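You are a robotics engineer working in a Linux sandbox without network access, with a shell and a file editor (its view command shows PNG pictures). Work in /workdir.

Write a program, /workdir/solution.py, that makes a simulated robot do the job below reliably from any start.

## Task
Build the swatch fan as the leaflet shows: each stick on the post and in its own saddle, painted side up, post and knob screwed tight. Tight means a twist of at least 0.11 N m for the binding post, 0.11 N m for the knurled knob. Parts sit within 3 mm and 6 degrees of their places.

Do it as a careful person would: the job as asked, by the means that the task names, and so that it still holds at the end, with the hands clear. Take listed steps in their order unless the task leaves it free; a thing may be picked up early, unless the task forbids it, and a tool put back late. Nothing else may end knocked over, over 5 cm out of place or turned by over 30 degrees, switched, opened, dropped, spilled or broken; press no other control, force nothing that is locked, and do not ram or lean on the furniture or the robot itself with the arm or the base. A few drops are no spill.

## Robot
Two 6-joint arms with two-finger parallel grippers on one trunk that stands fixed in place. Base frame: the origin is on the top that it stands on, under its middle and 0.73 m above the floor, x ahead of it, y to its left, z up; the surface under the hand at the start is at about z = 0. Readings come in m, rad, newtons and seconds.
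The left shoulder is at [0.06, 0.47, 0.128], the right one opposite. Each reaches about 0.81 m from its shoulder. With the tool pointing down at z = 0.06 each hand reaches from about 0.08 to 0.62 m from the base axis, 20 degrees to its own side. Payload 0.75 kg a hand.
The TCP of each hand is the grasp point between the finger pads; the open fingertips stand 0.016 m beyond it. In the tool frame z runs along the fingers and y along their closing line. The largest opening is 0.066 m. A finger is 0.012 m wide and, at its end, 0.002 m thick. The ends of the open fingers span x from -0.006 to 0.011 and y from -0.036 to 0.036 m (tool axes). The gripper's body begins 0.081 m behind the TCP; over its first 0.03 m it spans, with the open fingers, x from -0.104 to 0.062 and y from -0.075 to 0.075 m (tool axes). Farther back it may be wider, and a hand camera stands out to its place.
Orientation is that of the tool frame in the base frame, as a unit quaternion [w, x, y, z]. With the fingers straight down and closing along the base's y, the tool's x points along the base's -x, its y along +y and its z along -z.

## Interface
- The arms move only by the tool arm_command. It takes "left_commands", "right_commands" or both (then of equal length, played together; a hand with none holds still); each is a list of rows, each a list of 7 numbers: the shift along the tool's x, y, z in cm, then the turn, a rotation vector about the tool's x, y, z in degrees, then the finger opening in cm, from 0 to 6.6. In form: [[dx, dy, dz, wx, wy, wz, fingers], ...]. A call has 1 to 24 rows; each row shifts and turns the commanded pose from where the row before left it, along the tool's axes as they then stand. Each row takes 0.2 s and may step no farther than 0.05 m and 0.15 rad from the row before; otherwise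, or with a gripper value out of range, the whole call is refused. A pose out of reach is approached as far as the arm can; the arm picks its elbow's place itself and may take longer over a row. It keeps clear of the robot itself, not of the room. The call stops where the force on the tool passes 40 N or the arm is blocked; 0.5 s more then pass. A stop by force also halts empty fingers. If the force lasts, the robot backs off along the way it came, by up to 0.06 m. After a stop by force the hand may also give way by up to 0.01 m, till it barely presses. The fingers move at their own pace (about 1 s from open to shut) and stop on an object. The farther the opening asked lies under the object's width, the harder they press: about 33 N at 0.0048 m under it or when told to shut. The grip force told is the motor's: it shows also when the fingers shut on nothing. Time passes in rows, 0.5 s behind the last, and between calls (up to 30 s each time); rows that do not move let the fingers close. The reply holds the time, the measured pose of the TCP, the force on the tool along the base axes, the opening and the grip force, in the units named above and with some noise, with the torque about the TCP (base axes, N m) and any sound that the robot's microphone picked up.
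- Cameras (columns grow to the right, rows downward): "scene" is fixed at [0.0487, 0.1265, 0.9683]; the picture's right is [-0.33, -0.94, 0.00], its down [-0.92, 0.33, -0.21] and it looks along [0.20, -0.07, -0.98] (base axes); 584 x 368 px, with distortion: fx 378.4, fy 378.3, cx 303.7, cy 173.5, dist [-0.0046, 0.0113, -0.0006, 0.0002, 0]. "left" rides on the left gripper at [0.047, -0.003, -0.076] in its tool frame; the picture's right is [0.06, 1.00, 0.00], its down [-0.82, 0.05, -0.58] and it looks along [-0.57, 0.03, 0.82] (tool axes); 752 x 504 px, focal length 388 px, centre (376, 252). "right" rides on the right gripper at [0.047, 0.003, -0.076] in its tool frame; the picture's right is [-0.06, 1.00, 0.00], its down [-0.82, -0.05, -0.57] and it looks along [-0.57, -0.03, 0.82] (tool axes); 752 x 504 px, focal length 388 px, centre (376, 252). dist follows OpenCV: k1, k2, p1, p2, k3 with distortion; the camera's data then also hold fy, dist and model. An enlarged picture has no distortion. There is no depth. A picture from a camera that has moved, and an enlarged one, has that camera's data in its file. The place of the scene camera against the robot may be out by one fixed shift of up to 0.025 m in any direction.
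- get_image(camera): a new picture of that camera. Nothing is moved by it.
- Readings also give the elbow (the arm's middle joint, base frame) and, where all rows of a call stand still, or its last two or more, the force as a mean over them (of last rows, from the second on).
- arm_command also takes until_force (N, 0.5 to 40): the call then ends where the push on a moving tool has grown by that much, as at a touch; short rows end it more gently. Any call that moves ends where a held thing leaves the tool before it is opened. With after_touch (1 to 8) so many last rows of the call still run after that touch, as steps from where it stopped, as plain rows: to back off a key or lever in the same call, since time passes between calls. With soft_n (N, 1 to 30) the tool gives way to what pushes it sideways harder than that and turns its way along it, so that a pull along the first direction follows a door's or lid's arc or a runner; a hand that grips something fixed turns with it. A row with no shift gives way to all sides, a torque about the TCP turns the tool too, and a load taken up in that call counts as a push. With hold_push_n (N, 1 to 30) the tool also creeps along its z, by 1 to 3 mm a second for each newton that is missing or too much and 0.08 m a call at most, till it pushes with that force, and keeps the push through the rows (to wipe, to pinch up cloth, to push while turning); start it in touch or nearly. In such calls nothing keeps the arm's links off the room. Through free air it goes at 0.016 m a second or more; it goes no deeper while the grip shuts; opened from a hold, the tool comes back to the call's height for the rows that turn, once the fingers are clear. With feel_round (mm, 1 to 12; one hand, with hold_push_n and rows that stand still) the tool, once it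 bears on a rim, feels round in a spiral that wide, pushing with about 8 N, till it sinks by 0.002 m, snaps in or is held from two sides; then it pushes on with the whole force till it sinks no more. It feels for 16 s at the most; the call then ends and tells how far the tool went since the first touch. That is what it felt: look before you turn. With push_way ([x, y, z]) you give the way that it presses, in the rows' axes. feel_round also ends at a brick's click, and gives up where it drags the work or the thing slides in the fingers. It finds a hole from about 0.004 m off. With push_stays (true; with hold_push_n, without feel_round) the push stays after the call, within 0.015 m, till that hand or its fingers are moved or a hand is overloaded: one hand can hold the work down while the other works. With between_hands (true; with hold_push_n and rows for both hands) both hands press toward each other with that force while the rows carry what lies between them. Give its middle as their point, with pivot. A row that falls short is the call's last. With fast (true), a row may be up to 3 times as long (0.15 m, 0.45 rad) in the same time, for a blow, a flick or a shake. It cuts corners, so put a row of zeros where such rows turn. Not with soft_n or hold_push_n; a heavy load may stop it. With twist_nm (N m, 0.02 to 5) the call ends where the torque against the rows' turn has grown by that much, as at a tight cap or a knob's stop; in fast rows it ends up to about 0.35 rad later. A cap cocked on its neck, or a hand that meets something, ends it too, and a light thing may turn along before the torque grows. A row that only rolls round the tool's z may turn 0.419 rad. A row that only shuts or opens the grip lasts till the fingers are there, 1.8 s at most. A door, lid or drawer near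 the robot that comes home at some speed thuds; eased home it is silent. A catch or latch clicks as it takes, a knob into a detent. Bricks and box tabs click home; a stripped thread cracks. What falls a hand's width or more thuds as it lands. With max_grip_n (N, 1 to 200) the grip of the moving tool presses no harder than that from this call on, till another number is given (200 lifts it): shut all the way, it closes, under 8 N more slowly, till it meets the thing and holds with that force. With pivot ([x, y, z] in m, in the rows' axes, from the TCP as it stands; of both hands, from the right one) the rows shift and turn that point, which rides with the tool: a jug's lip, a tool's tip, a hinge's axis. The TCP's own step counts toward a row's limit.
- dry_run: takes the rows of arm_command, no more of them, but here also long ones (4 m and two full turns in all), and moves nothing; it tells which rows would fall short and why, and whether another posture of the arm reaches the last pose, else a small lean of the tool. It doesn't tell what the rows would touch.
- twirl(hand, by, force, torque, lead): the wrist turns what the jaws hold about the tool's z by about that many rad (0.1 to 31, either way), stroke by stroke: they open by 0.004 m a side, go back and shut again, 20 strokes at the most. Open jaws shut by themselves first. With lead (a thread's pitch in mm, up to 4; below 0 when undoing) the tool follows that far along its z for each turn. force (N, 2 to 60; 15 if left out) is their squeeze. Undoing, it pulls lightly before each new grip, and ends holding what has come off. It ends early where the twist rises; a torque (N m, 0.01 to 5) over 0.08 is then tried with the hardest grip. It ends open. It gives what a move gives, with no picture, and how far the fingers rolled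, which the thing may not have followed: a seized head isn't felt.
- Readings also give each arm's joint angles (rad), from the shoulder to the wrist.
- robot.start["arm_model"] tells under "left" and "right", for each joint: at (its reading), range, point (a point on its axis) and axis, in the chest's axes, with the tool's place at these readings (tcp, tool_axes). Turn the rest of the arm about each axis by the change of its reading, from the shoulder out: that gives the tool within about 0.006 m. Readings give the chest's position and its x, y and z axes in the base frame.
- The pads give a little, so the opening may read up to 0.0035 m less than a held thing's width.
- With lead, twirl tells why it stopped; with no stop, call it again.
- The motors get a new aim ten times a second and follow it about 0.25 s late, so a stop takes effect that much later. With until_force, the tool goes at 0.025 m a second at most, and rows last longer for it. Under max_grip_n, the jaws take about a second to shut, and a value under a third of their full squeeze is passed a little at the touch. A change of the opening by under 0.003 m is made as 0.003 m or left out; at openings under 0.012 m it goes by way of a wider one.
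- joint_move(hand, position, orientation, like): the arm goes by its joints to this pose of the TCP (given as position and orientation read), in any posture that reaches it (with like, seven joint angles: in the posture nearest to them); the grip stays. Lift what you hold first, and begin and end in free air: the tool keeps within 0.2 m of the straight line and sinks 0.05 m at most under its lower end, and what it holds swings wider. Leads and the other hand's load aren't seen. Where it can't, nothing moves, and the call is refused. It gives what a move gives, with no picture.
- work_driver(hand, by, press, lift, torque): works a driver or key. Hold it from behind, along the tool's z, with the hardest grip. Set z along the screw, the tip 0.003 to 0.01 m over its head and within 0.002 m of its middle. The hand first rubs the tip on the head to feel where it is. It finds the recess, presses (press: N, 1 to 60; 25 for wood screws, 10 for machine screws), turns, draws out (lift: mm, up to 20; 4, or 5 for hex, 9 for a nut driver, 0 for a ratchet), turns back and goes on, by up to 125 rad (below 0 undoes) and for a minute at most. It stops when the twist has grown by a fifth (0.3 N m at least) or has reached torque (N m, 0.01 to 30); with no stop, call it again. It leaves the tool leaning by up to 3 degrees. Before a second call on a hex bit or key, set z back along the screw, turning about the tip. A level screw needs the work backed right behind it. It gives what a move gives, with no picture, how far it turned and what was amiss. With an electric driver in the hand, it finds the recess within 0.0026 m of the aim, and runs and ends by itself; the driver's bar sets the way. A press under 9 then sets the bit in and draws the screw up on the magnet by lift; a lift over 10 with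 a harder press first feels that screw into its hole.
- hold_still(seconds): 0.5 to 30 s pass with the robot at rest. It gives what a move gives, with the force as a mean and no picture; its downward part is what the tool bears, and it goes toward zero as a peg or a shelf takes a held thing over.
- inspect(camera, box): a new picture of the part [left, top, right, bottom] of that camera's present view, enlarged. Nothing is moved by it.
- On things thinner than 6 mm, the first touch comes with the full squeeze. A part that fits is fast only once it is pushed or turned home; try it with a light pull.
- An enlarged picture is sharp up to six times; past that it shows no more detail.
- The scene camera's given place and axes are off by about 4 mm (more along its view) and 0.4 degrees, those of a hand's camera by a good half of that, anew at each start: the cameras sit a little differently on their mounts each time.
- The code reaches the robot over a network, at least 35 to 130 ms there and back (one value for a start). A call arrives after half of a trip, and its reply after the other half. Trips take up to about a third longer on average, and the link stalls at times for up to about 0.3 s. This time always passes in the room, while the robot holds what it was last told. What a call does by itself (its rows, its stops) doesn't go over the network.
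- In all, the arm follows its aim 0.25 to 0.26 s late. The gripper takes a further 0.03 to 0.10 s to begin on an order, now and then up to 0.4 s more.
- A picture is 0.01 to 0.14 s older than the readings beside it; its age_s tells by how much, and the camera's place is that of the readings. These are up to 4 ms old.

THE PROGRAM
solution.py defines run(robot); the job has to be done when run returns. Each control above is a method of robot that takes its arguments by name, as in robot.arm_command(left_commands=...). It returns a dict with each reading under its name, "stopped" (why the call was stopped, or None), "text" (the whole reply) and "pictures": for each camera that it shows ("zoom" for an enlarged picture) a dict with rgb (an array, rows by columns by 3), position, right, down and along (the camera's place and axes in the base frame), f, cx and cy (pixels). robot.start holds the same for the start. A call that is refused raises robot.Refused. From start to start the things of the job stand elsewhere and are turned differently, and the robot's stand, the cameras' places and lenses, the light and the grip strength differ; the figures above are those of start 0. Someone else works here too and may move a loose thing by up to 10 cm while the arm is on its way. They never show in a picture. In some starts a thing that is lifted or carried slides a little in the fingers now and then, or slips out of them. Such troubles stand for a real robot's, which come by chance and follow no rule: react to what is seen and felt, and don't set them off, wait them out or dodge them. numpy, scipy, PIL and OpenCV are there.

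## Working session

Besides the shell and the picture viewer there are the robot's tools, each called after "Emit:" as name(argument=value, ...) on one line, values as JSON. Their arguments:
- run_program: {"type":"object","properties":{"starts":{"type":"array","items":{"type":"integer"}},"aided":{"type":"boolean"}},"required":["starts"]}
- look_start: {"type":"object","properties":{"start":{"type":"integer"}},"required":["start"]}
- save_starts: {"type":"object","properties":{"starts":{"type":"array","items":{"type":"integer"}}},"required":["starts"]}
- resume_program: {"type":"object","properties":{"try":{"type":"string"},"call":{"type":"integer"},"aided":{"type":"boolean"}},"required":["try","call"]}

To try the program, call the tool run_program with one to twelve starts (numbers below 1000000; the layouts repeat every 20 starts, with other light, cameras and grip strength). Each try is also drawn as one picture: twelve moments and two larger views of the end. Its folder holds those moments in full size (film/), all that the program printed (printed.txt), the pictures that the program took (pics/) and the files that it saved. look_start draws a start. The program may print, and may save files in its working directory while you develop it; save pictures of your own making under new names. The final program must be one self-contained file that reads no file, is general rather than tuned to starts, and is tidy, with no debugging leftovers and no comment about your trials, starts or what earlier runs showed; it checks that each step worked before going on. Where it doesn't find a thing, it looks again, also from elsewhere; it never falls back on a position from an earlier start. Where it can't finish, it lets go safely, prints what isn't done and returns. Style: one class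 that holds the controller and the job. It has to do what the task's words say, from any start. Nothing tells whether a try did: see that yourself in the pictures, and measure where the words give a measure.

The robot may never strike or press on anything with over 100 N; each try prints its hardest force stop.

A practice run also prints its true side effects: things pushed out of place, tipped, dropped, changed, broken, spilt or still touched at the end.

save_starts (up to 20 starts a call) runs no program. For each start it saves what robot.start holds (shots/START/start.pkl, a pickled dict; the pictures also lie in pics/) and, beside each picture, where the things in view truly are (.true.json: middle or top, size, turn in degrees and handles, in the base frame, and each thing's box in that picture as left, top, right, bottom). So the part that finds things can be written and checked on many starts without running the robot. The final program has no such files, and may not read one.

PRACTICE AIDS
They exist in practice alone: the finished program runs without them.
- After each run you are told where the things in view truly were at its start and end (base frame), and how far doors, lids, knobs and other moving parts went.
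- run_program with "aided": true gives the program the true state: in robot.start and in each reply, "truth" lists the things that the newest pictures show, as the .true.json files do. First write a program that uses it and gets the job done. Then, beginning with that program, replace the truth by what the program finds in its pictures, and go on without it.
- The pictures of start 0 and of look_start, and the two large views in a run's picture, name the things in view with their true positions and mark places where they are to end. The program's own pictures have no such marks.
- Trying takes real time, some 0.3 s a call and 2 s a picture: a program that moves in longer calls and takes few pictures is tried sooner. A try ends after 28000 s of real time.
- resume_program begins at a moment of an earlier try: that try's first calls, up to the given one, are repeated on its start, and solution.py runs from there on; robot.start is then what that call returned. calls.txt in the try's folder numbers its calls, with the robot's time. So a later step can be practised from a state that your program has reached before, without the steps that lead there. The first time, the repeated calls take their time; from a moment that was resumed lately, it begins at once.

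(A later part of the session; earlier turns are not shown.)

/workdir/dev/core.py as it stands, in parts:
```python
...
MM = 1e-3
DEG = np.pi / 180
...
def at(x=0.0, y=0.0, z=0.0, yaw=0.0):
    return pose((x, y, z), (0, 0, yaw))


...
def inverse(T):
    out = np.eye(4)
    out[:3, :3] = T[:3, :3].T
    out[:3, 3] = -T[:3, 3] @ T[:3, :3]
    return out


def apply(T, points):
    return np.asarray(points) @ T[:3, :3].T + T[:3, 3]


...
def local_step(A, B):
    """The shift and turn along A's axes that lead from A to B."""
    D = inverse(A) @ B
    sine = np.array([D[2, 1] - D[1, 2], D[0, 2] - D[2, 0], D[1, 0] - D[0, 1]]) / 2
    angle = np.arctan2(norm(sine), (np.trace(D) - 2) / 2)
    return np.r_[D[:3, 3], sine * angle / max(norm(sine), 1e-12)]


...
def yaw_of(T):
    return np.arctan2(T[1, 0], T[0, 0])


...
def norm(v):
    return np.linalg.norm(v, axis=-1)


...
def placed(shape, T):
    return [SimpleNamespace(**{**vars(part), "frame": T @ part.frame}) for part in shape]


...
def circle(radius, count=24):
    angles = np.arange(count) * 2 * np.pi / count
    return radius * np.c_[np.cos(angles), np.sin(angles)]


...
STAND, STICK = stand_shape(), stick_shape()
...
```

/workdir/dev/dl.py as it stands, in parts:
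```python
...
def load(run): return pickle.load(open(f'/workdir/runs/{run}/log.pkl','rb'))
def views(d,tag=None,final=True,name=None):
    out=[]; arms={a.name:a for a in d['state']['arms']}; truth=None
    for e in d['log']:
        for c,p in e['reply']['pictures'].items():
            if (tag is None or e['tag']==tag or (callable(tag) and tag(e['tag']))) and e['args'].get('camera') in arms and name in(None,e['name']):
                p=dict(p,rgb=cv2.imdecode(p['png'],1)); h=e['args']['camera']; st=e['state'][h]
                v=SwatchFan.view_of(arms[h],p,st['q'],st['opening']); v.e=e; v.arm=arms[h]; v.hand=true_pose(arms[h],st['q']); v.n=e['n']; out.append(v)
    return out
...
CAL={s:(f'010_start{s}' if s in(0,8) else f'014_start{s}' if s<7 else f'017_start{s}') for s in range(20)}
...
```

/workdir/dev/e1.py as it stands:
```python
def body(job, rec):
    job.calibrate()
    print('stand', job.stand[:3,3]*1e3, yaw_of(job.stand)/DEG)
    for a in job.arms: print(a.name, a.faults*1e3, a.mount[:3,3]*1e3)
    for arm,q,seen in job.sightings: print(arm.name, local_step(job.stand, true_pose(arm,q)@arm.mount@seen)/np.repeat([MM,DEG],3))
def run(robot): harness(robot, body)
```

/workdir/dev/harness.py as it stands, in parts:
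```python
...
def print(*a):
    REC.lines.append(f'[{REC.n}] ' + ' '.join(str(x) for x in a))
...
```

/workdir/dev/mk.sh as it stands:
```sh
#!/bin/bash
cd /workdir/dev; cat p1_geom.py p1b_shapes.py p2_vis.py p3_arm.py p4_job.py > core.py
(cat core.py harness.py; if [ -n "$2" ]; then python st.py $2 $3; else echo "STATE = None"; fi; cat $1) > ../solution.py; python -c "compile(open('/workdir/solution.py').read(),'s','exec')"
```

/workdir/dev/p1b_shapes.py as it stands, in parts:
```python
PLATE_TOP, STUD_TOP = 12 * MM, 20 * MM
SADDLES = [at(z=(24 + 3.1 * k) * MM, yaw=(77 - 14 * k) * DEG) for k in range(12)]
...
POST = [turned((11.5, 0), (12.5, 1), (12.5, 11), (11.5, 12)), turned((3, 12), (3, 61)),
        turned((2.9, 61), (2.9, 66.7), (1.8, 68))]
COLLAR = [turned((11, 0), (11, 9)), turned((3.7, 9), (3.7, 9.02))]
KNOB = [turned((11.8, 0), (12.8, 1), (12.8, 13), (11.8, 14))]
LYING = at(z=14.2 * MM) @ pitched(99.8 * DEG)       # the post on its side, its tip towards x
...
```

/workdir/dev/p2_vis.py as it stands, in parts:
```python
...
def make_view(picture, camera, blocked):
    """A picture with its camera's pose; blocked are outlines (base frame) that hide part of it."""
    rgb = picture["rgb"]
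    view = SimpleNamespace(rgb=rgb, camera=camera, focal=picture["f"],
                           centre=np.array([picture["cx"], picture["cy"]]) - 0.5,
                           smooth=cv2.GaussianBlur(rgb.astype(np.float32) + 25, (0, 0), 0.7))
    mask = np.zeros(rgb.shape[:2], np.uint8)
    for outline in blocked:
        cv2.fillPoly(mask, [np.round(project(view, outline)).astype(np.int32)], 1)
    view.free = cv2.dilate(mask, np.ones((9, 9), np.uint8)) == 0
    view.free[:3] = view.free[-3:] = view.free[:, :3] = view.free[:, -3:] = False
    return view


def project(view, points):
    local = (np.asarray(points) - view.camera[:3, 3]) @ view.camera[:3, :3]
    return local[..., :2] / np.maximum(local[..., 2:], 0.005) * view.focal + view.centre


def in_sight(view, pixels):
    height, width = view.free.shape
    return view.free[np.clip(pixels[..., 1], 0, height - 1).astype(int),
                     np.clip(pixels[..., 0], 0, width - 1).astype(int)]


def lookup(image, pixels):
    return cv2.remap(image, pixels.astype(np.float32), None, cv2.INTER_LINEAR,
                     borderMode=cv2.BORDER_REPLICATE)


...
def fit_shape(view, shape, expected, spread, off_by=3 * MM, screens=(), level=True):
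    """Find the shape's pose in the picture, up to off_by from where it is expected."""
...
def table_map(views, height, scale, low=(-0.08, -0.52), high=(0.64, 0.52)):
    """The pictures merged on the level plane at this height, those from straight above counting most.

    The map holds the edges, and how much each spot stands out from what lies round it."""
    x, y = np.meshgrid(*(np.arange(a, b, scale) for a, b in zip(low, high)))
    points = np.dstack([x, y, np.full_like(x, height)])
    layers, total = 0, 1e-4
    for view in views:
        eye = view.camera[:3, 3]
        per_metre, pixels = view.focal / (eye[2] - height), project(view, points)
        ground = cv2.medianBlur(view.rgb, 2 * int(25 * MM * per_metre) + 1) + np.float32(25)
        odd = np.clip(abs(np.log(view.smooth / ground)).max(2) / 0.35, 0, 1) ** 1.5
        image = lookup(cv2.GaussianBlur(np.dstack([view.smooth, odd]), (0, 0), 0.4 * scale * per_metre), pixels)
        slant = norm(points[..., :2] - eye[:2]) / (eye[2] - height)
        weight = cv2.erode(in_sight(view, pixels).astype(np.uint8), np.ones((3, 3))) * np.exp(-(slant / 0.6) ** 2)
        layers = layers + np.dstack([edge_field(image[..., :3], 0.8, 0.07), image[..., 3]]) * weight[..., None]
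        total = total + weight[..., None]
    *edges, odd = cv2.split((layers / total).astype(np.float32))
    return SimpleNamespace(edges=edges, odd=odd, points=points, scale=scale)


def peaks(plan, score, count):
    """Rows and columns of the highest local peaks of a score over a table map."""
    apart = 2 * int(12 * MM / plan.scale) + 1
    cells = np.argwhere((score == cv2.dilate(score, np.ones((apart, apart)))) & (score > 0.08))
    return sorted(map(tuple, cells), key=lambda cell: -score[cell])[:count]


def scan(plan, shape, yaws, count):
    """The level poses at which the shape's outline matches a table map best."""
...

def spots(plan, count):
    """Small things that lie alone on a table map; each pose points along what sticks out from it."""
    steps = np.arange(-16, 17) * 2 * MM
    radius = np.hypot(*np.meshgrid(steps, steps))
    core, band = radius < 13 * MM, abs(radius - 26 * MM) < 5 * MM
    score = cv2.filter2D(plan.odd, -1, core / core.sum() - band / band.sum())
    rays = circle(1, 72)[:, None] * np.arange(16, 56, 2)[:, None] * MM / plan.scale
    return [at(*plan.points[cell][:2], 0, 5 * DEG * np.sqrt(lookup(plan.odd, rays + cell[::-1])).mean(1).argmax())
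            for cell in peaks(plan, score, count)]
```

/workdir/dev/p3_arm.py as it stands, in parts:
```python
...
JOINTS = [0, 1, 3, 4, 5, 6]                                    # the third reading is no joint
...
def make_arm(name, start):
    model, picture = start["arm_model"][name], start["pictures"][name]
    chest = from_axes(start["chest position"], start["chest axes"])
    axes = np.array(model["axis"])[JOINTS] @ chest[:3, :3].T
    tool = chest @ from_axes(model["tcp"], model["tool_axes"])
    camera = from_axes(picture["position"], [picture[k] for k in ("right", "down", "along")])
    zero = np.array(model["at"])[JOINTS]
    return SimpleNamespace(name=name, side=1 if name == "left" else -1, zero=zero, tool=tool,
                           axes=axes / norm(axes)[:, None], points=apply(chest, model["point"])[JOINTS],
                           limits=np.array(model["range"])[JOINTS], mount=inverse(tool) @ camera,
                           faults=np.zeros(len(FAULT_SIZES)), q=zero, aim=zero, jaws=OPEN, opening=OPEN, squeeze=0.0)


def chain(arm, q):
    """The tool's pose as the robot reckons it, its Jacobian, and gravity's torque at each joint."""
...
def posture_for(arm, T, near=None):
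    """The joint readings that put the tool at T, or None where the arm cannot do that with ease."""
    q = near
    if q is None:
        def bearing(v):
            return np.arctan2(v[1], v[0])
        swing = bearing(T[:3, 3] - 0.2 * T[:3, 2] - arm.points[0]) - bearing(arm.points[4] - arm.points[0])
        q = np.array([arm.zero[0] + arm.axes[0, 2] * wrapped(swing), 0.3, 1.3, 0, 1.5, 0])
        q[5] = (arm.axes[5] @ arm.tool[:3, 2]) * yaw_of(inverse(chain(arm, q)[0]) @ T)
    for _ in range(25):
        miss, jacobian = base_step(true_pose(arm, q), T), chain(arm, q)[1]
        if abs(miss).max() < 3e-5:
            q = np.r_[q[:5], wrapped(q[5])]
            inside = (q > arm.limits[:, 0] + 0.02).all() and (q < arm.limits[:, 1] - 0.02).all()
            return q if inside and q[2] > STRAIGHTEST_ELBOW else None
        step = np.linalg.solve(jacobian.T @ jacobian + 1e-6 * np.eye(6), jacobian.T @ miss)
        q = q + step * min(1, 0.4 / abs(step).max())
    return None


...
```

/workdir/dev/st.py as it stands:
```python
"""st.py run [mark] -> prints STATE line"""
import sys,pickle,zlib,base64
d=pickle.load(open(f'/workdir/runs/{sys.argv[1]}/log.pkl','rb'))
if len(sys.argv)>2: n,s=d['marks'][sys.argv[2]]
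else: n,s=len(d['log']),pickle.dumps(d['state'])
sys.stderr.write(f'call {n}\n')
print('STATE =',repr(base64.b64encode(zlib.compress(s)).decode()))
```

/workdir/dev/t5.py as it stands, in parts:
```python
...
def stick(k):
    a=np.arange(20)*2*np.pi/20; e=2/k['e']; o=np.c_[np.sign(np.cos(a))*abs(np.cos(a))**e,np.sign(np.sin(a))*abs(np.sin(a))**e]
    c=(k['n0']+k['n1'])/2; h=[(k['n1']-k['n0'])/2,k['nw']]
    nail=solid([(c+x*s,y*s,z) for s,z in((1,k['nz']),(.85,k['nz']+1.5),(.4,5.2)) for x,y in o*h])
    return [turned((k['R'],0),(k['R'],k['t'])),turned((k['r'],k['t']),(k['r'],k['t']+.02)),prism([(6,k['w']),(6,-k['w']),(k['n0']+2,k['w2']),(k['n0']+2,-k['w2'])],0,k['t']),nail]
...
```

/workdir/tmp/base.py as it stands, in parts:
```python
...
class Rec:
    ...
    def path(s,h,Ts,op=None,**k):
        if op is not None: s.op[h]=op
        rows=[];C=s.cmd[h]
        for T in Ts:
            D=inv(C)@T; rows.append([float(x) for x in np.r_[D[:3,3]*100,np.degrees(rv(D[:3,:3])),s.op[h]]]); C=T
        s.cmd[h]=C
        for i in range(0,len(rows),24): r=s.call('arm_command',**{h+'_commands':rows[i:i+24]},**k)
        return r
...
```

```bash
cd /workdir/dev && cat > t18.py <<'E'
from dl import *
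from multiprocessing import Pool
cv2.setNumThreads(1)
DB=pickle.load(open('db.pkl','rb'))
LEFT='grey blue orange white pink green'.split(); RIGHT='yellow black purple red brown teal'.split()
def showing(V,pts):
    ok=[v for v in V if in_sight(v,project(v,pts)).all()]
    return sorted(ok,key=lambda v:norm(v.camera[:2,3]-pts.mean(0)[:2]))
NAIL=MM*np.array([(x,y,4.5) for x in np.linspace(98,122,9) for y in (-4.5,-3,-1.5,0,1.5,3,4.5)]); SHAFT=MM*np.array([(x,y,3) for x in np.linspace(30,85,12) for y in (-2,2)])
def col(v,P): return np.median(lookup(v.smooth,project(v,P)[None])[0],0)
def one(s):
    d=load(CAL[s]); V=[v for v in views(d) if v.hand[2,3]>0.27 and v.n<75]
    t=time.time(); plan=table_map(V,0.018,2*MM); out=[]
    for T in scan(plan,placed(STICK,at(-0.06)),np.arange(0,360,4)*DEG,40):
        T=T@at(-0.06,0,0.015); ok=showing(V,apply(T,[(0,0,0),(.06,0,0),(.125,0,0)]))[:3]
        if not ok: continue
        fs=[fit_shape(v,STICK,T,[4*MM,3*MM,3*MM,.1*DEG,.1*DEG,3*DEG],6*MM) for v in ok]
        out.append((sum(f.score for f in fs)/(len(fs)+.3),fs[0].T,[np.log(col(v,apply(f.T,NAIL))/col(v,apply(f.T,SHAFT))) for v,f in zip(ok,fs)]))
    out.sort(key=lambda o:-o[0]); keep=[]
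    for o in out:
        if all(norm(apply(o[1],(.06,0,0))-apply(k[1],(.06,0,0)))>0.02 for k in keep): keep.append(o)
    S=sorted(DB[s]['truth']['swatch stick'],key=lambda t:-t['centre'][0]); sy=DB[s]['truth']['fan stand'][0]['centre'][1]
    names=dict(zip(LEFT,[t for t in S if t['centre'][1]>sy])); names.update(zip(RIGHT,[t for t in S if t['centre'][1]<sy])); res={}; E=[]; used=set()
    for n,tr in names.items():
        G=DB[s]['W']@at(*tr['centre'][:2],0.015,tr['yaw']*DEG)@at(-0.0595)
        k=int(np.argmin([norm(o[1][:3,3]-G[:3,3]) for o in keep])); used.add(k); E.append(local_step(G,keep[k][1])/U); res[n]=keep[k]
    print(s,'min true',round(min(o[0] for o in res.values()),2),'fp',[round(o[0],2) for k,o in enumerate(keep) if k not in used][:3],'err',abs(np.array(E)).max(0)[[0,1,2,5]],round(time.time()-t,1))
    return res
if __name__=='__main__':
    R=Pool(2).map(one,range(20)); pickle.dump(R,open('sticks.pkl','wb'))
    for n in LEFT+RIGHT:
        C=np.array([np.median(r[n][2],0) for r in R]); A=np.concatenate([r[n][2] for r in R]); f=lambda C:np.c_[C.mean(1),C[:,0]-C[:,1],C[:,2]-C[:,1]]
        print(n,np.exp(C.mean(0)),f(C).mean(0),f(C).std(0),f(A).std(0))
E
python t18.py
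```

```text
3 min true 0.53 fp [np.float64(0.53), np.float64(0.52), np.float64(0.5)] err [2.26 1.87 1.44 0.51] 3.5
4 min true 0.61 fp [np.float64(0.53), np.float64(0.53), np.float64(0.53)] err [0.98 1.44 1.   0.49] 3.6
5 min true 0.61 fp [np.float64(0.55), np.float64(0.55), np.float64(0.54)] err [5.03 3.89 1.52 0.53] 3.5
6 min true 0.62 fp [np.float64(0.54), np.float64(0.54), np.float64(0.53)] err [1.69 1.47 0.78 0.68] 3.4
7 min true 0.62 fp [np.float64(0.54), np.float64(0.54), np.float64(0.54)] err [2.15 1.2  1.34 0.53] 3.6
8 min true 0.55 fp [np.float64(0.53), np.float64(0.52), np.float64(0.52)] err [2.08 2.5  1.09 0.56] 3.6
12 min true 0.66 fp [np.float64(0.56), np.float64(0.55), np.float64(0.55)] err [2.31 1.48 1.51 0.51] 3.7
13 min true 0.56 fp [np.float64(0.54), np.float64(0.54), np.float64(0.52)] err [0.73 1.47 1.92 0.32] 3.6
14 min true 0.6 fp [np.float64(0.55), np.float64(0.55), np.float64(0.5)] err [1.81 1.44 1.61 0.29] 3.4
0 min true 0.59 fp [np.float64(0.54), np.float64(0.52), np.float64(0.52)] err [2.23 1.42 1.23 0.79] 3.5
1 min true 0.61 fp [np.float64(0.54), np.float64(0.53), np.float64(0.53)] err [1.65 1.33 0.93 0.5 ] 3.7
2 min true 0.6 fp [np.float64(0.54), np.float64(0.54), np.float64(0.53)] err [1.27 1.94 1.04 0.51] 3.5
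9 min true 0.64 fp [np.float64(0.55), np.float64(0.54), np.float64(0.54)] err [1.25 0.92 1.69 0.49] 3.4
10 min true 0.6 fp [np.float64(0.56), np.float64(0.53), np.float64(0.53)] err [2.79 1.26 0.94 0.27] 3.6
11 min true 0.61 fp [np.float64(0.55), np.float64(0.54), np.float64(0.53)] err [1.38 2.65 1.06 0.31] 3.7
15 min true 0.61 fp [np.float64(0.55), np.float64(0.53), np.float64(0.53)] err [1.58 1.62 0.94 0.27] 3.6
16 min true 0.62 fp [np.float64(0.55), np.float64(0.53), np.float64(0.53)] err [2.5  1.04 0.91 0.2 ] 3.5
17 min true 0.63 fp [np.float64(0.53), np.float64(0.53), np.float64(0.53)] err [1.46 2.16 1.44 0.27] 3.4
18 min true 0.59 fp [np.float64(0.54), np.float64(0.52), np.float64(0.5)] err [2.35 1.35 0.9  0.7 ] 3.4
19 min true 0.48 fp [np.float64(0.51), np.float64(0.5), np.float64(0.45)] err [1.78 1.83 1.26 0.55] 3.5
grey [0.74 0.81 0.89] [-0.21 -0.09  0.1 ] [0.03 0.01 0.01] [0.04 0.02 0.01]
blue [0.42 0.52 0.95] [-0.52 -0.21  0.6 ] [0.09 0.06 0.09] [0.09 0.06 0.08]
orange [1.02 0.63 0.46] [-0.41  0.48 -0.3 ] [0.05 0.05 0.06] [0.07 0.06 0.1 ]
white [0.97 0.98 1.01] [-0.01 -0.01  0.03] [0.17 0.01 0.02] [0.2  0.01 0.02]
pink [1.   0.68 0.89] [-0.17  0.39  0.27] [0.02 0.04 0.03] [0.03 0.06 0.04]
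green [0.43 0.77 0.53] [-0.58 -0.57 -0.38] [0.06 0.07 0.04] [0.16 0.15 0.1 ]
yellow [1.   0.89 0.37] [-0.37  0.11 -0.89] [0.11 0.03 0.26] [0.13 0.03 0.32]
black [0.32 0.33 0.36] [-1.09 -0.04  0.09] [0.26 0.02 0.02] [0.31 0.02 0.02]
purple [0.54 0.37 0.83] [-0.59  0.37  0.79] [0.1  0.09 0.14] [0.12 0.13 0.18]
red [0.9  0.34 0.36] [-0.73  0.97  0.05] [0.14 0.19 0.03] [0.19 0.24 0.03]
brown [0.51 0.39 0.36] [-0.87  0.28 -0.06] [0.13 0.08 0.05] [0.18 0.1  0.07]
teal [0.28 0.66 0.74] [-0.66 -0.85  0.11] [0.1  0.19 0.02] [0.14 0.26 0.02]
```

```bash
cd /workdir/dev && cat >> p1b_shapes.py <<'E'
LYING_POST = placed(POST, LYING)

# The nails in the leaflet's order, lowest first: how light, how red and how blue each is beside its stick.
NAILS = {"red": (-0.85, 1.15, 0.05), "orange": (-0.5, 0.58, -0.4), "yellow": (-0.45, 0.13, -1.05),
         "green": (-0.65, -0.68, -0.45), "teal": (-0.75, -1.05, 0.12), "blue": (-0.62, -0.26, 0.7),
         "purple": (-0.7, 0.45, 0.95), "pink": (-0.2, 0.44, 0.3), "brown": (-1.0, 0.35, -0.08),
         "grey": (-0.25, -0.1, 0.11), "white": (-0.02, -0.01, 0.03), "black": (-1.25, -0.04, 0.1)}
E
cat > p2b_find.py <<'E'


# ------------------------------------------------------------------ recognising the parts

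def level(shift, rise, turn):
    """The spread of a pose that is known to be level."""
    return [shift, shift, rise, 0.1 * DEG, 0.1 * DEG, turn]


def corners(shape):
    return np.concatenate([apply(part.frame, part.ends.reshape(-1, 3)) for part in shape])


def tints(view, points, white):
    """How light, how red and how blue the picture is at these points, compared with white."""
    red, green, blue = np.log(lookup(view.smooth, project(view, points)[None])[0] / white).T
    return np.c_[(red + green + blue) / 3, red - green, blue - green]


def misfits(view, T):
    """For each nail of the leaflet, how unlike it the stick at T is."""
    shaft = apply(T, MM * np.array([(x, y, 3) for x in range(45, 90, 5) for y in (-2, 2)]))
    white = np.median(lookup(view.smooth, project(view, shaft)[None])[0], 0)
    nail = tints(view, apply(T, MM * np.array([(x, y, 4.5) for x in range(98, 123, 3) for y in range(-4, 5, 2)])), white)
    nail = np.median(nail[nail[:, 0] <= np.median(nail[:, 0])], 0)
    dull = norm(np.median(tints(view, shaft, view.white), 0).clip(None, (0, 1, 1)))
    return norm((nail - list(NAILS.values())) * (0.6, 1, 1)) + max(dull - 0.2, 0)


def material(view, T):
    """Tells whether a small round part at T is of brass, black or of steel."""
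    disc = np.vstack([np.c_[circle(radius * MM), np.full(24, 10 * MM)] for radius in (6, 9, 12)])
    light, _, blue = tints(view, apply(T, disc), view.white).T
    return "brass" if np.percentile(blue, 15) < -0.2 else "black" if np.median(light[:48]) < -0.75 else "steel"


def confirm(views, shape, guess, off_by):
    """Fit the shape in the three views that show it best; the score is their mean, less if they are few."""
    outline = apply(guess, corners(shape))
    views = sorted((view for view in views if in_sight(view, project(view, outline)).mean() > 0.95),
                   key=lambda view: norm(view.camera[:2, 3] - outline.mean(0)[:2]))
    sight = SimpleNamespace(shape=shape, T=guess, score=0.0, views=[])
    for view in views[:3]:
        if sight.views:
            fit = fit_shape(view, shape, sight.T, level(3 * MM, 2 * MM, 2 * DEG), 4 * MM)
        else:
            fit = fit_shape(view, shape, guess, level(5 * MM, 2 * MM, 6 * DEG), off_by)
            sight.T = fit.T
            if fit.score < 0.4:
                break
        sight.views.append((view, fit.T))
        sight.score += fit.score / (len(views[:3]) + 0.3)
    return sight


def axis_of(T, length=128 * MM):
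    return apply(T, [(r, 0, 0) for r in np.linspace(0, length, 17)])


def gap(points, others):
    """The least distance over the table between two sets of points."""
    return norm(np.atleast_2d(points)[:, None, :2] - np.atleast_2d(others)[:, :2]).min()


def find_sticks(views, names, taken):
    """The named sticks among those that lie in the views, away from the taken points."""
    plan = table_map(views, 18 * MM, 2 * MM)
    guesses = scan(plan, placed(STICK, at(-60 * MM)), np.arange(0, 360, 4) * DEG, 45)
    sights = []
    for sight in sorted((confirm(views, STICK, T @ at(-60 * MM, 0, 15 * MM), 6 * MM) for T in guesses),
                        key=lambda sight: -sight.score):
        if sight.score > 0.4 and gap(axis_of(sight.T), taken) > 12 * MM:
            sight.misfits = np.median([misfits(*seen) for seen in sight.views], 0)
            if sight.misfits.min() < 0.6:
                sights.append(sight)
                taken = np.vstack([taken, axis_of(sight.T)])
    wanted = [list(NAILS).index(name) for name in names]
    costs = np.array([sight.misfits[wanted] - sight.score for sight in sights]).reshape(-1, len(names))
    return {names[column]: sights[row] for row, column in zip(*linear_sum_assignment(np.minimum(costs, 0.1)))
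            if costs[row, column] < 0.1}


def find_small_parts(plan, views, names, taken):
    """The named ones of post, collar and knob, where they lie in the views away from the taken points."""
    found = {}
    for T, ways in spots(plan, 60):
        if gap(T[:3, 3], taken) < 18 * MM:
            continue
        kinds = [("knob", KNOB, T, "brass"), ("collar", COLLAR, T, "black"), ("post", POST, T, "steel")]
        kinds += [("post", LYING_POST, T @ at(yaw=way) @ at(-6 * MM), None) for way in ways]
        for name, shape, guess, stuff in kinds:
            if name in names:
                sight = confirm(views, shape, guess, 12 * MM)
                stuffs = [material(*seen) for seen in sight.views]
                if stuff is None or stuff in stuffs and (stuff == "brass" or "brass" not in stuffs):
                    found.setdefault(name, []).append(sight)
    return found
E
python - <<'E'
s=open('p2_vis.py').read()
i=s.index('def spots')
s=s[:i]+'''def spots(plan, count):
    """Small things that lie alone on a table map, each with the ways in which something sticks out from it."""
    steps = np.arange(-16, 17) * plan.scale
    radius = np.hypot(*np.meshgrid(steps, steps))
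    core, band = radius < 13 * MM, abs(radius - 26 * MM) < 5 * MM
    rays = circle(1, 72)[:, None] * np.arange(16, 56, 2)[:, None] * MM / plan.scale
    for cell in peaks(plan, cv2.filter2D(plan.odd, -1, core / core.sum() - band / band.sum()), count):
        reach = np.sqrt(lookup(plan.odd, rays + cell[::-1])).mean(1)
        ways = np.flatnonzero((reach > 0.3) & (reach >= np.max([np.roll(reach, k) for k in range(-2, 3)], 0)))
        yield at(*plan.points[cell][:2]), ways * 5 * DEG
'''
s=s.replace("""    view.free[:3] = view.free[-3:] = view.free[:, :3] = view.free[:, -3:] = False
""","""    view.free[:3] = view.free[-3:] = view.free[:, :3] = view.free[:, -3:] = False
    view.white = np.percentile(view.smooth[view.free][::50], 75, axis=0)
""")
open('p2_vis.py','w').write(s)
E
sed -i 's/p2_vis.py p3/p2_vis.py p2b_find.py p3/' mk.sh; ./mk.sh e1.py; cat > t19.py <<'E'
from dl import *
from multiprocessing import Pool
cv2.setNumThreads(1)
DB=pickle.load(open('db.pkl','rb')); POSTS=pickle.load(open('posts.pkl','rb')); ST=pickle.load(open('sticks.pkl','rb'))
def one(s):
    d=load(CAL[s]); V=[v for v in views(d) if v.hand[2,3]>0.27 and v.n<75]; t=time.time()
    taken=np.vstack([apply(d['state']['stand'],[(x,y,0) for x in np.arange(-.02,.09,.01) for y in np.arange(-.08,.09,.01) if np.hypot(x,y)<.083]),[(0,0,0)]])
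    S=find_sticks(V,list(NAILS),taken); bad=[n for n in NAILS if n not in S or norm(S[n].T[:3,3]-ST[s][n][1][:3,3])>0.005]
    worst=max((S[n].misfits[k],n) for k,n in enumerate(NAILS) if n in S)
    line=f'{s} bad {bad} {worst[0]:.2f} {worst[1]}'; taken=np.vstack([taken]+[axis_of(x.T) for x in S.values()])
    F=find_small_parts(table_map(V,0.011,2*MM),V,['post','collar','knob'],taken)
    for n,X in (('post',(POSTS[s]@inverse(LYING))[:2,3]),*[(n[7:].strip(),apply(DB[s]['W'],DB[s]['truth'][n][0]['centre'])[:2]) for n in('knurled knob','spacer collar')]):
        L=F.get(n,[]); ok=[x for x in L if norm(x.T[:2,3]-X)<0.008 and x.shape is not POST]; fp=sorted([x for x in L if not any(x is o for o in ok)],key=lambda x:-x.score)
        line+=f' | {n} {max([x.score for x in ok]+[0]):.2f} fp '+(f'{fp[0].score:.2f} {fp[0].T[:2,3]}{"S" if fp[0].shape is POST else ""}' if fp else '-')
    return line+f' t {time.time()-t:.0f}'
if __name__=='__main__':
    for l in Pool(2).map(one,range(20)): print(l)
E
python t19.py
```

```text
0 bad [] 0.43 yellow | post 0.52 fp 0.40 [ 0.53 -0.06] | knob 0.65 fp 0.42 [0.57 0.  ] | collar 0.67 fp 0.41 [ 0.49 -0.41] t 11
1 bad [] 0.41 yellow | post 0.50 fp 0.36 [ 0.63 -0.01] | knob 0.63 fp 0.39 [ 0.33 -0.41] | collar 0.66 fp 0.34 [ 0.34 -0.49] t 11
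2 bad [] 0.44 yellow | post 0.58 fp 0.42 [ 0.28 -0.48] | knob 0.64 fp 0.41 [ 0.57 -0.02] | collar 0.64 fp 0.39 [ 0.27 -0.41] t 11
3 bad [] 0.40 green | post 0.53 fp 0.40 [0.56 0.25] | knob 0.63 fp 0.42 [ 0.33 -0.34] | collar 0.65 fp 0.40 [ 0.33 -0.34] t 13
4 bad [] 0.32 yellow | post 0.53 fp 0.39 [ 0.41 -0.44] | knob 0.65 fp 0.39 [ 0.22 -0.41] | collar 0.63 fp 0.48 [ 0.42 -0.44] t 12
5 bad [] 0.38 red | post 0.52 fp 0.46 [ 0.55 -0.22] | knob 0.62 fp 0.50 [ 0.56 -0.22] | collar 0.66 fp 0.40 [ 0.41 -0.5 ] t 9
6 bad [] 0.43 yellow | post 0.55 fp 0.39 [ 0.47 -0.21] | knob 0.60 fp 0.36 [ 0.61 -0.04] | collar 0.61 fp 0.45 [ 0.42 -0.44] t 11
7 bad [] 0.39 red | post 0.56 fp 0.49 [0.61 0.02] | knob 0.68 fp 0.43 [ 0.22 -0.42] | collar 0.65 fp 0.48 [ 0.43 -0.44] t 9
8 bad [] 0.28 red | post 0.48 fp 0.39 [ 0.55 -0.11] | knob 0.63 fp 0.45 [ 0.6  -0.06] | collar 0.60 fp 0.43 [ 0.49 -0.47] t 11
9 bad [] 0.36 red | post 0.60 fp 0.42 [ 0.47 -0.16] | knob 0.64 fp 0.39 [ 0.22 -0.41] | collar 0.67 fp 0.40 [ 0.28 -0.36] t 10
10 bad [] 0.34 red | post 0.51 fp 0.42 [ 0.64 -0.24] | knob 0.66 fp 0.39 [ 0.27 -0.45] | collar 0.63 fp 0.33 [-0.05 -0.  ] t 11
11 bad [] 0.24 red | post 0.53 fp 0.44 [ 0.41 -0.43] | knob 0.66 fp 0.42 [ 0.29 -0.36] | collar 0.63 fp 0.47 [ 0.42 -0.46] t 11
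12 bad [] 0.43 red | post 0.62 fp 0.47 [0.15 0.26]S | knob 0.65 fp 0.42 [ 0.33 -0.41] | collar 0.66 fp 0.37 [ 0.48 -0.47] t 10
13 bad [] 0.31 red | post 0.62 fp 0.42 [0.12 0.09]S | knob 0.62 fp 0.40 [ 0.47 -0.15] | collar 0.63 fp 0.40 [ 0.48 -0.48] t 11
14 bad [] 0.46 yellow | post 0.60 fp 0.44 [ 0.54 -0.02] | knob 0.66 fp 0.48 [ 0.28 -0.36] | collar 0.64 fp 0.48 [ 0.33 -0.31] t 12
15 bad [] 0.42 yellow | post 0.54 fp 0.39 [ 0.44 -0.02] | knob 0.64 fp 0.38 [ 0.23 -0.41] | collar 0.64 fp 0.39 [ 0.29 -0.36] t 10
16 bad [] 0.37 green | post 0.56 fp 0.38 [ 0.65 -0.06] | knob 0.67 fp 0.41 [ 0.32 -0.31] | collar 0.61 fp 0.42 [ 0.54 -0.43] t 12
17 bad [] 0.30 red | post 0.61 fp 0.42 [ 0.51 -0.18] | knob 0.64 fp 0.41 [ 0.5  -0.16] | collar 0.65 fp 0.47 [0.57 0.01] t 11
18 bad [] 0.50 yellow | post 0.53 fp 0.39 [-0.06 -0.  ] | knob 0.64 fp 0.41 [ 0.33 -0.31] | collar 0.63 fp 0.41 [ 0.34 -0.31] t 11
19 bad [] 0.36 blue | post 0.43 fp 0.42 [0.48 0.19] | knob 0.67 fp 0.44 [ 0.21 -0.3 ] | collar 0.65 fp 0.52 [ 0.27 -0.26] t 12
```

```bash
cd /workdir/dev && python - <<'E'
s=open('p2b_find.py').read()
s=s.replace("""    dull = norm(np.median(tints(view, shaft, view.white), 0).clip(None, (0, 1, 1)))
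    return norm((nail - list(NAILS.values())) * (0.6, 1, 1)) + max(dull - 0.2, 0)
""","""    nail = np.r_[nail[0] / 2, nail[1:] / (0.6 + norm(nail[1:]))]
    dull = norm(np.median(tints(view, shaft, view.white), 0).clip(None, (0, 1, 1)))
    global LAST; LAST = nail, dull
    return norm(nail - list(NAILS.values())) + max(dull - 0.2, 0)
""")
open('p2b_find.py','w').write(s)
E
./mk.sh e1.py; cat > t20.py <<'E'
from dl import *
import core
from multiprocessing import Pool
cv2.setNumThreads(1)
ST=pickle.load(open('sticks.pkl','rb'))
def one(s):
    d=load(CAL[s]); V=[v for v in views(d) if v.hand[2,3]>0.27 and v.n<75]; out={}
    for n in NAILS:
        out[n]=[]
        for seen in confirm(V,STICK,ST[s][n][1],4*MM).views: misfits(*seen); out[n].append(np.r_[core.LAST])
    return out
if __name__=='__main__':
    R=Pool(2).map(one,range(20)); M={n:np.array([np.median(r[n],0) for r in R]) for n in NAILS}; C=np.array([np.median(M[n],0)[:3] for n in NAILS])
    for k,n in enumerate(NAILS):
        D=norm(M[n][:,None,:3]-C); A=np.concatenate([r[n] for r in R]); DA=norm(A[:,None,:3]-C)
        print(n,C[k],'own max',D[:,k].max().round(2),'other min',np.delete(D,k,1).min().round(2),'dull',M[n][:,3].max().round(2),'single wrong',(DA.argmin(1)!=k).sum(),len(A))
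    print({n:tuple(float(round(x,2)) for x in c) for n,c in zip(NAILS,C)})
E
python t20.py
```

```text
red [-0.54  0.7   0.01] own max 0.27 other min 0.34 dull 0.04 single wrong 0 60
orange [-0.26  0.43 -0.31] own max 0.16 other min 0.33 dull 0.07 single wrong 0 56
yellow [-0.28  0.07 -0.69] own max 0.25 other min 0.42 dull 0.06 single wrong 0 58
green [-0.34 -0.5  -0.32] own max 0.15 other min 0.4 dull 0.1 single wrong 0 57
teal [-0.41 -0.66  0.06] own max 0.11 other min 0.37 dull 0.04 single wrong 0 58
blue [-0.32 -0.2   0.51] own max 0.16 other min 0.36 dull 0.1 single wrong 0 53
purple [-0.39  0.31  0.59] own max 0.19 other min 0.32 dull 0.05 single wrong 0 59
pink [-0.1   0.39  0.27] own max 0.05 other min 0.41 dull 0.09 single wrong 0 59
brown [-0.58  0.4  -0.19] own max 0.22 other min 0.25 dull 0.05 single wrong 0 60
grey [-0.13 -0.13  0.14] own max 0.04 other min 0.17 dull 0.09 single wrong 0 51
white [ 0.   -0.02  0.05] own max 0.07 other min 0.18 dull 0.08 single wrong 0 56
black [-0.77 -0.04  0.13] own max 0.24 other min 0.41 dull 0.05 single wrong 2 56
{'red': (-0.54, 0.7, 0.01), 'orange': (-0.26, 0.43, -0.31), 'yellow': (-0.28, 0.07, -0.69), 'green': (-0.34, -0.5, -0.32), 'teal': (-0.41, -0.66, 0.06), 'blue': (-0.32, -0.2, 0.51), 'purple': (-0.39, 0.31, 0.59), 'pink': (-0.1, 0.39, 0.27), 'brown': (-0.58, 0.4, -0.19), 'grey': (-0.13, -0.13, 0.14), 'white': (0.0, -0.02, 0.05), 'black': (-0.77, -0.04, 0.13)}
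```

```bash
cd /workdir/dev && python - <<'E'
import re
s=open('p2b_find.py').read()
s=s.replace("    global LAST; LAST = nail, dull\n","").replace("sight.misfits.min() < 0.6","sight.misfits.min() < 0.4").replace("np.minimum(costs, 0.1)","np.minimum(costs, -0.1)").replace("costs[row, column] < 0.1","costs[row, column] < -0.1")
i=s.index('def find_small_parts')
s=s[:i]+'''def find_small_parts(plan, views, names, taken):
    """The named ones of post, collar and knob, where they lie in the views away from the taken points."""
    found = {}
    for T, ways, clutter in spots(plan, 60):
        if gap(T[:3, 3], taken) < 18 * MM:
            continue
        kinds = [("knob", KNOB, T, "brass"), ("collar", COLLAR, T, "black"), ("post", POST, T, "steel")]
        kinds += [("post", LYING_POST, T @ at(yaw=way) @ at(-6 * MM), None) for way in ways]
        for name, shape, guess, stuff in kinds:
            if name in names:
                sight = confirm(views, shape, guess, 12 * MM)
                sight.score -= 0.3 * clutter
                stuffs = [material(*seen) for seen in sight.views]
                right_stuff = stuff is None or stuff == "brass" in stuffs or stuff in stuffs and "brass" not in stuffs
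                if right_stuff and sight.score > (found[name].score if name in found else 0.38):
                    found[name] = sight
    return found
'''
open('p2b_find.py','w').write(s)
s=open('p2_vis.py').read()
i=s.index('def spots')
s=s[:i]+'''def spots(plan, count):
    """Small things on a table map: their places, the ways in which something sticks out, the clutter round them."""
    steps = np.arange(-16, 17) * plan.scale
    radius = np.hypot(*np.meshgrid(steps, steps))
    core, band = radius < 13 * MM, abs(radius - 26 * MM) < 5 * MM
    rays = circle(1, 72)[:, None] * np.arange(16, 56, 2)[:, None] * MM / plan.scale
    for cell in peaks(plan, cv2.filter2D(plan.odd, -1, core / core.sum() - band / band.sum()), count):
        around = lookup(plan.odd, rays + cell[::-1])
        reach = np.sqrt(around).mean(1)
        ways = np.flatnonzero((reach > 0.3) & (reach >= np.max([np.roll(reach, k) for k in range(-2, 3)], 0)))
        yield at(*plan.points[cell][:2]), ways * 5 * DEG, around.mean()
'''
s=s.replace("    layers, total = 0, 1e-4\n","    layers, total = np.array([0, 0, 1e-4]), 1e-4\n")
open('p2_vis.py','w').write(s)
s=open('p1b_shapes.py').read()
i=s.index("# The nails in")
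s=s[:i]+'''# The nails in the leaflet's order, lowest first: how light, how red and how blue each is beside its stick.
NAILS = {"red": (-0.54, 0.7, 0.01), "orange": (-0.26, 0.43, -0.31), "yellow": (-0.28, 0.07, -0.69),
         "green": (-0.34, -0.5, -0.32), "teal": (-0.41, -0.66, 0.06), "blue": (-0.32, -0.2, 0.51),
         "purple": (-0.39, 0.31, 0.59), "pink": (-0.1, 0.39, 0.27), "brown": (-0.58, 0.4, -0.19),
         "grey": (-0.13, -0.13, 0.14), "white": (0.0, -0.02, 0.05), "black": (-0.77, -0.04, 0.13)}

# Every part in the order of building: its shape and its place on the stand.
FAN = {"post": (POST, at(z=PLATE_TOP)), **{name: (STICK, saddle) for name, saddle in zip(NAILS, SADDLES)},
       "collar": (COLLAR, at(z=61.2 * MM)), "knob": (KNOB, at(z=70.2 * MM))}
'''
open('p1b_shapes.py','w').write(s)
E
./mk.sh e1.py; cat > t19.py <<'E'
from dl import *
from multiprocessing import Pool
cv2.setNumThreads(1)
DB=pickle.load(open('db.pkl','rb')); POSTS=pickle.load(open('posts.pkl','rb')); ST=pickle.load(open('sticks.pkl','rb'))
def one(s):
    d=load(CAL[s]); V=[v for v in views(d) if v.hand[2,3]>0.27 and v.n<75]; t=time.time()
    taken=np.vstack([apply(d['state']['stand'],[(x,y,0) for x in np.arange(-.02,.09,.01) for y in np.arange(-.08,.09,.01) if np.hypot(x,y)<.083]),[(0,0,0)]])
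    S=find_sticks(V,list(NAILS),taken); bad=[n for n in NAILS if n not in S or norm(S[n].T[:3,3]-ST[s][n][1][:3,3])>0.005]
    line=f'{s} bad {bad}'; taken=np.vstack([taken]+[axis_of(x.T) for x in S.values()]); plan=table_map(V,0.011,2*MM)
    F=find_small_parts(plan,V,['post','collar','knob'],taken)
    X=[(POSTS[s]@inverse(LYING))[:2,3],*[apply(DB[s]['W'],DB[s]['truth'][n][0]['centre'])[:2] for n in('knurled knob','spacer collar')]]
    G=find_small_parts(plan,V,['post','collar','knob'],np.vstack([taken,np.c_[X,[0,0,0]],axis_of(POSTS[s]@inverse(LYING),0.06)]))
    for n,x in zip(('post','knob','collar'),X):
        line+=f' | {n} '+(f'{F[n].score:.2f} e{norm(F[n].T[:2,3]-x)*1e3:.0f}' if n in F else 'MISSING')+(f' fp {G[n].score:.2f} {G[n].T[:2,3]}' if n in G else '')
    return line
if __name__=='__main__':
    for l in Pool(2).map(one,range(20)): print(l)
E
python t19.py
```

```text
0 bad [] | post 0.51 e0 | knob 0.63 e0 | collar 0.66 e2
1 bad [] | post 0.47 e0 | knob 0.62 e1 | collar 0.64 e2
2 bad [] | post 0.55 e1 | knob 0.62 e2 | collar 0.63 e1
3 bad [] | post 0.50 e1 | knob 0.62 e1 | collar 0.63 e1
4 bad [] | post 0.48 e1 | knob 0.61 e0 | collar 0.62 e1
5 bad [] | post 0.49 e1 fp 0.38 [ 0.61 -0.04] | knob 0.60 e3 | collar 0.65 e1
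6 bad [] | post 0.51 e0 | knob 0.59 e0 | collar 0.60 e2
7 bad [] | post 0.53 e1 | knob 0.63 e0 | collar 0.63 e1 fp 0.38 [ 0.29 -0.36]
8 bad [] | post 0.46 e2 | knob 0.60 e2 | collar 0.57 e2
9 bad [] | post 0.57 e1 | knob 0.61 e1 | collar 0.66 e1
10 bad [] | post 0.48 e7 | knob 0.64 e1 | collar 0.62 e1
11 bad [] | post 0.46 e0 | knob 0.64 e2 | collar 0.62 e2
12 bad [] | post 0.58 e0 | knob 0.63 e2 | collar 0.66 e1
13 bad [] | post 0.60 e0 | knob 0.61 e1 | collar 0.61 e0
14 bad [] | post 0.59 e0 | knob 0.64 e1 fp 0.42 [ 0.28 -0.36] | collar 0.60 e0 fp 0.43 [ 0.33 -0.31]
15 bad [] | post 0.50 e1 | knob 0.61 e0 | collar 0.61 e2
16 bad [] | post 0.53 e1 | knob 0.64 e1 | collar 0.61 e1
17 bad [] | post 0.57 e0 | knob 0.62 e1 | collar 0.65 e0
18 bad [] | post 0.50 e4 | knob 0.62 e3 | collar 0.62 e1
19 bad [] | post 0.41 e1 | knob 0.65 e1 fp 0.39 [ 0.21 -0.3 ] | collar 0.64 e1 fp 0.47 [ 0.27 -0.26]
```

```bash
cd /workdir/dev && python - <<'E'
s=open('p2b_find.py').read()
s=s.replace("""        kinds = [("knob", KNOB, T, "brass"), ("collar", COLLAR, T, "black"), ("post", POST, T, "steel")]
        kinds += [("post", LYING_POST, T @ at(yaw=way) @ at(-6 * MM), None) for way in ways]
        for name, shape, guess, stuff in kinds:
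""","""        kinds = [("knob", KNOB, T, "brass", 0.5), ("collar", COLLAR, T, "black", 0.5), ("post", POST, T, "steel", 0.46)]
        kinds += [("post", LYING_POST, T @ at(yaw=way) @ at(-6 * MM), None, 0.39) for way in ways]
        for name, shape, guess, stuff, least in kinds:
""").replace("if name in found else 0.38","if name in found else least")
open('p2b_find.py','w').write(s)

s=open('p3_arm.py').read()
s+='''

def hand_spheres(opening):
    """Spheres (x, y, z, radius) that cover the fingers, their rail, the camera, its bracket and the wrist."""
    side = opening / 2 / MM
    half = [(3, side + 2, 10, 6), (2, side + 7, -10, 13), (0, side + 12, -40, 22), (0, 50, -96, 24), (0, 18, -96, 24),
            (50, 0, -88, 18), (-50, 0, -124, 28), (-80, 0, -124, 28), (0, 0, -150, 38), (0, 0, -200, 40)]
    return MM * np.vstack([half, np.array(half) * (1, -1, 1, 1)])


def room_for_hand(T, opening, columns):
    """The gap between a hand at T and the table or the nearest of these columns (x, y, top, radius)."""
    spheres = hand_spheres(opening)
    centres, radii = apply(T, spheres[:, :3]), spheres[:, 3]
    beside = np.maximum(norm(centres[:, None, :2] - columns[:, :2]) - columns[:, 3], 0)
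    gaps = np.hypot(beside, np.maximum(centres[:, None, 2] - columns[:, 2], 0)).min(1) - radii
    return min((gaps + 10 * MM * (radii < 15 * MM)).min(), (centres[:, 2] - radii)[radii > 15 * MM].min() + 10 * MM)
'''
s=s.replace("""        q[5] = (arm.axes[5] @ arm.tool[:3, 2]) * yaw_of(inverse(chain(arm, q)[0]) @ T)
    for _ in range(25):
""","""        q[5] = (arm.axes[5] @ arm.tool[:3, 2]) * yaw_of(inverse(chain(arm, q)[0]) @ T)
    if norm(apply(T, arm.wrist) - arm.points[1]) > arm.reach + 0.03:
        return None
    for _ in range(25):
""")
s=s.replace("""    zero = np.array(model["at"])[JOINTS]
""","""    zero, points = np.array(model["at"])[JOINTS], apply(chest, model["point"])[JOINTS]
""").replace("points=apply(chest, model[\"point\"])[JOINTS],","points=points,\n                           wrist=apply(inverse(tool), points[4]), reach=norm(np.diff(points[[1, 2, 4]], axis=0)).sum(),")
open('p3_arm.py','w').write(s)
E
./mk.sh e1.py; python - <<'E'
import sys; sys.path.insert(0,'/workdir/dev')
from dl import *
d=load(CAL[0]); a=make_arm('left',d['start']); print(a.points*1e3,a.wrist*1e3,a.reach,a.limits/DEG,a.axes)
E
```

```text
[[ 59.9 470.2  80. ]
 [ 59.9 470.2 128. ]
 [ 94.  449.7 431.3]
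 [264.  347.1 455.2]
 [349.  295.9 467.1]
 [347.2 297.  362.4]] [  -0.07    0.06 -199.74] 0.6058337206276461 [[-175.  175.]
 [-104.   70.]
 [   2.  178.]
 [-175.  175.]
 [-105.  126.]
 [-175.  175.]] [[ 0.    0.   -1.  ]
 [ 0.52  0.86  0.  ]
 [ 0.52  0.86  0.  ]
 [-0.85  0.51 -0.12]
 [ 0.52  0.86 -0.  ]
 [ 0.02 -0.01  1.  ]]
```

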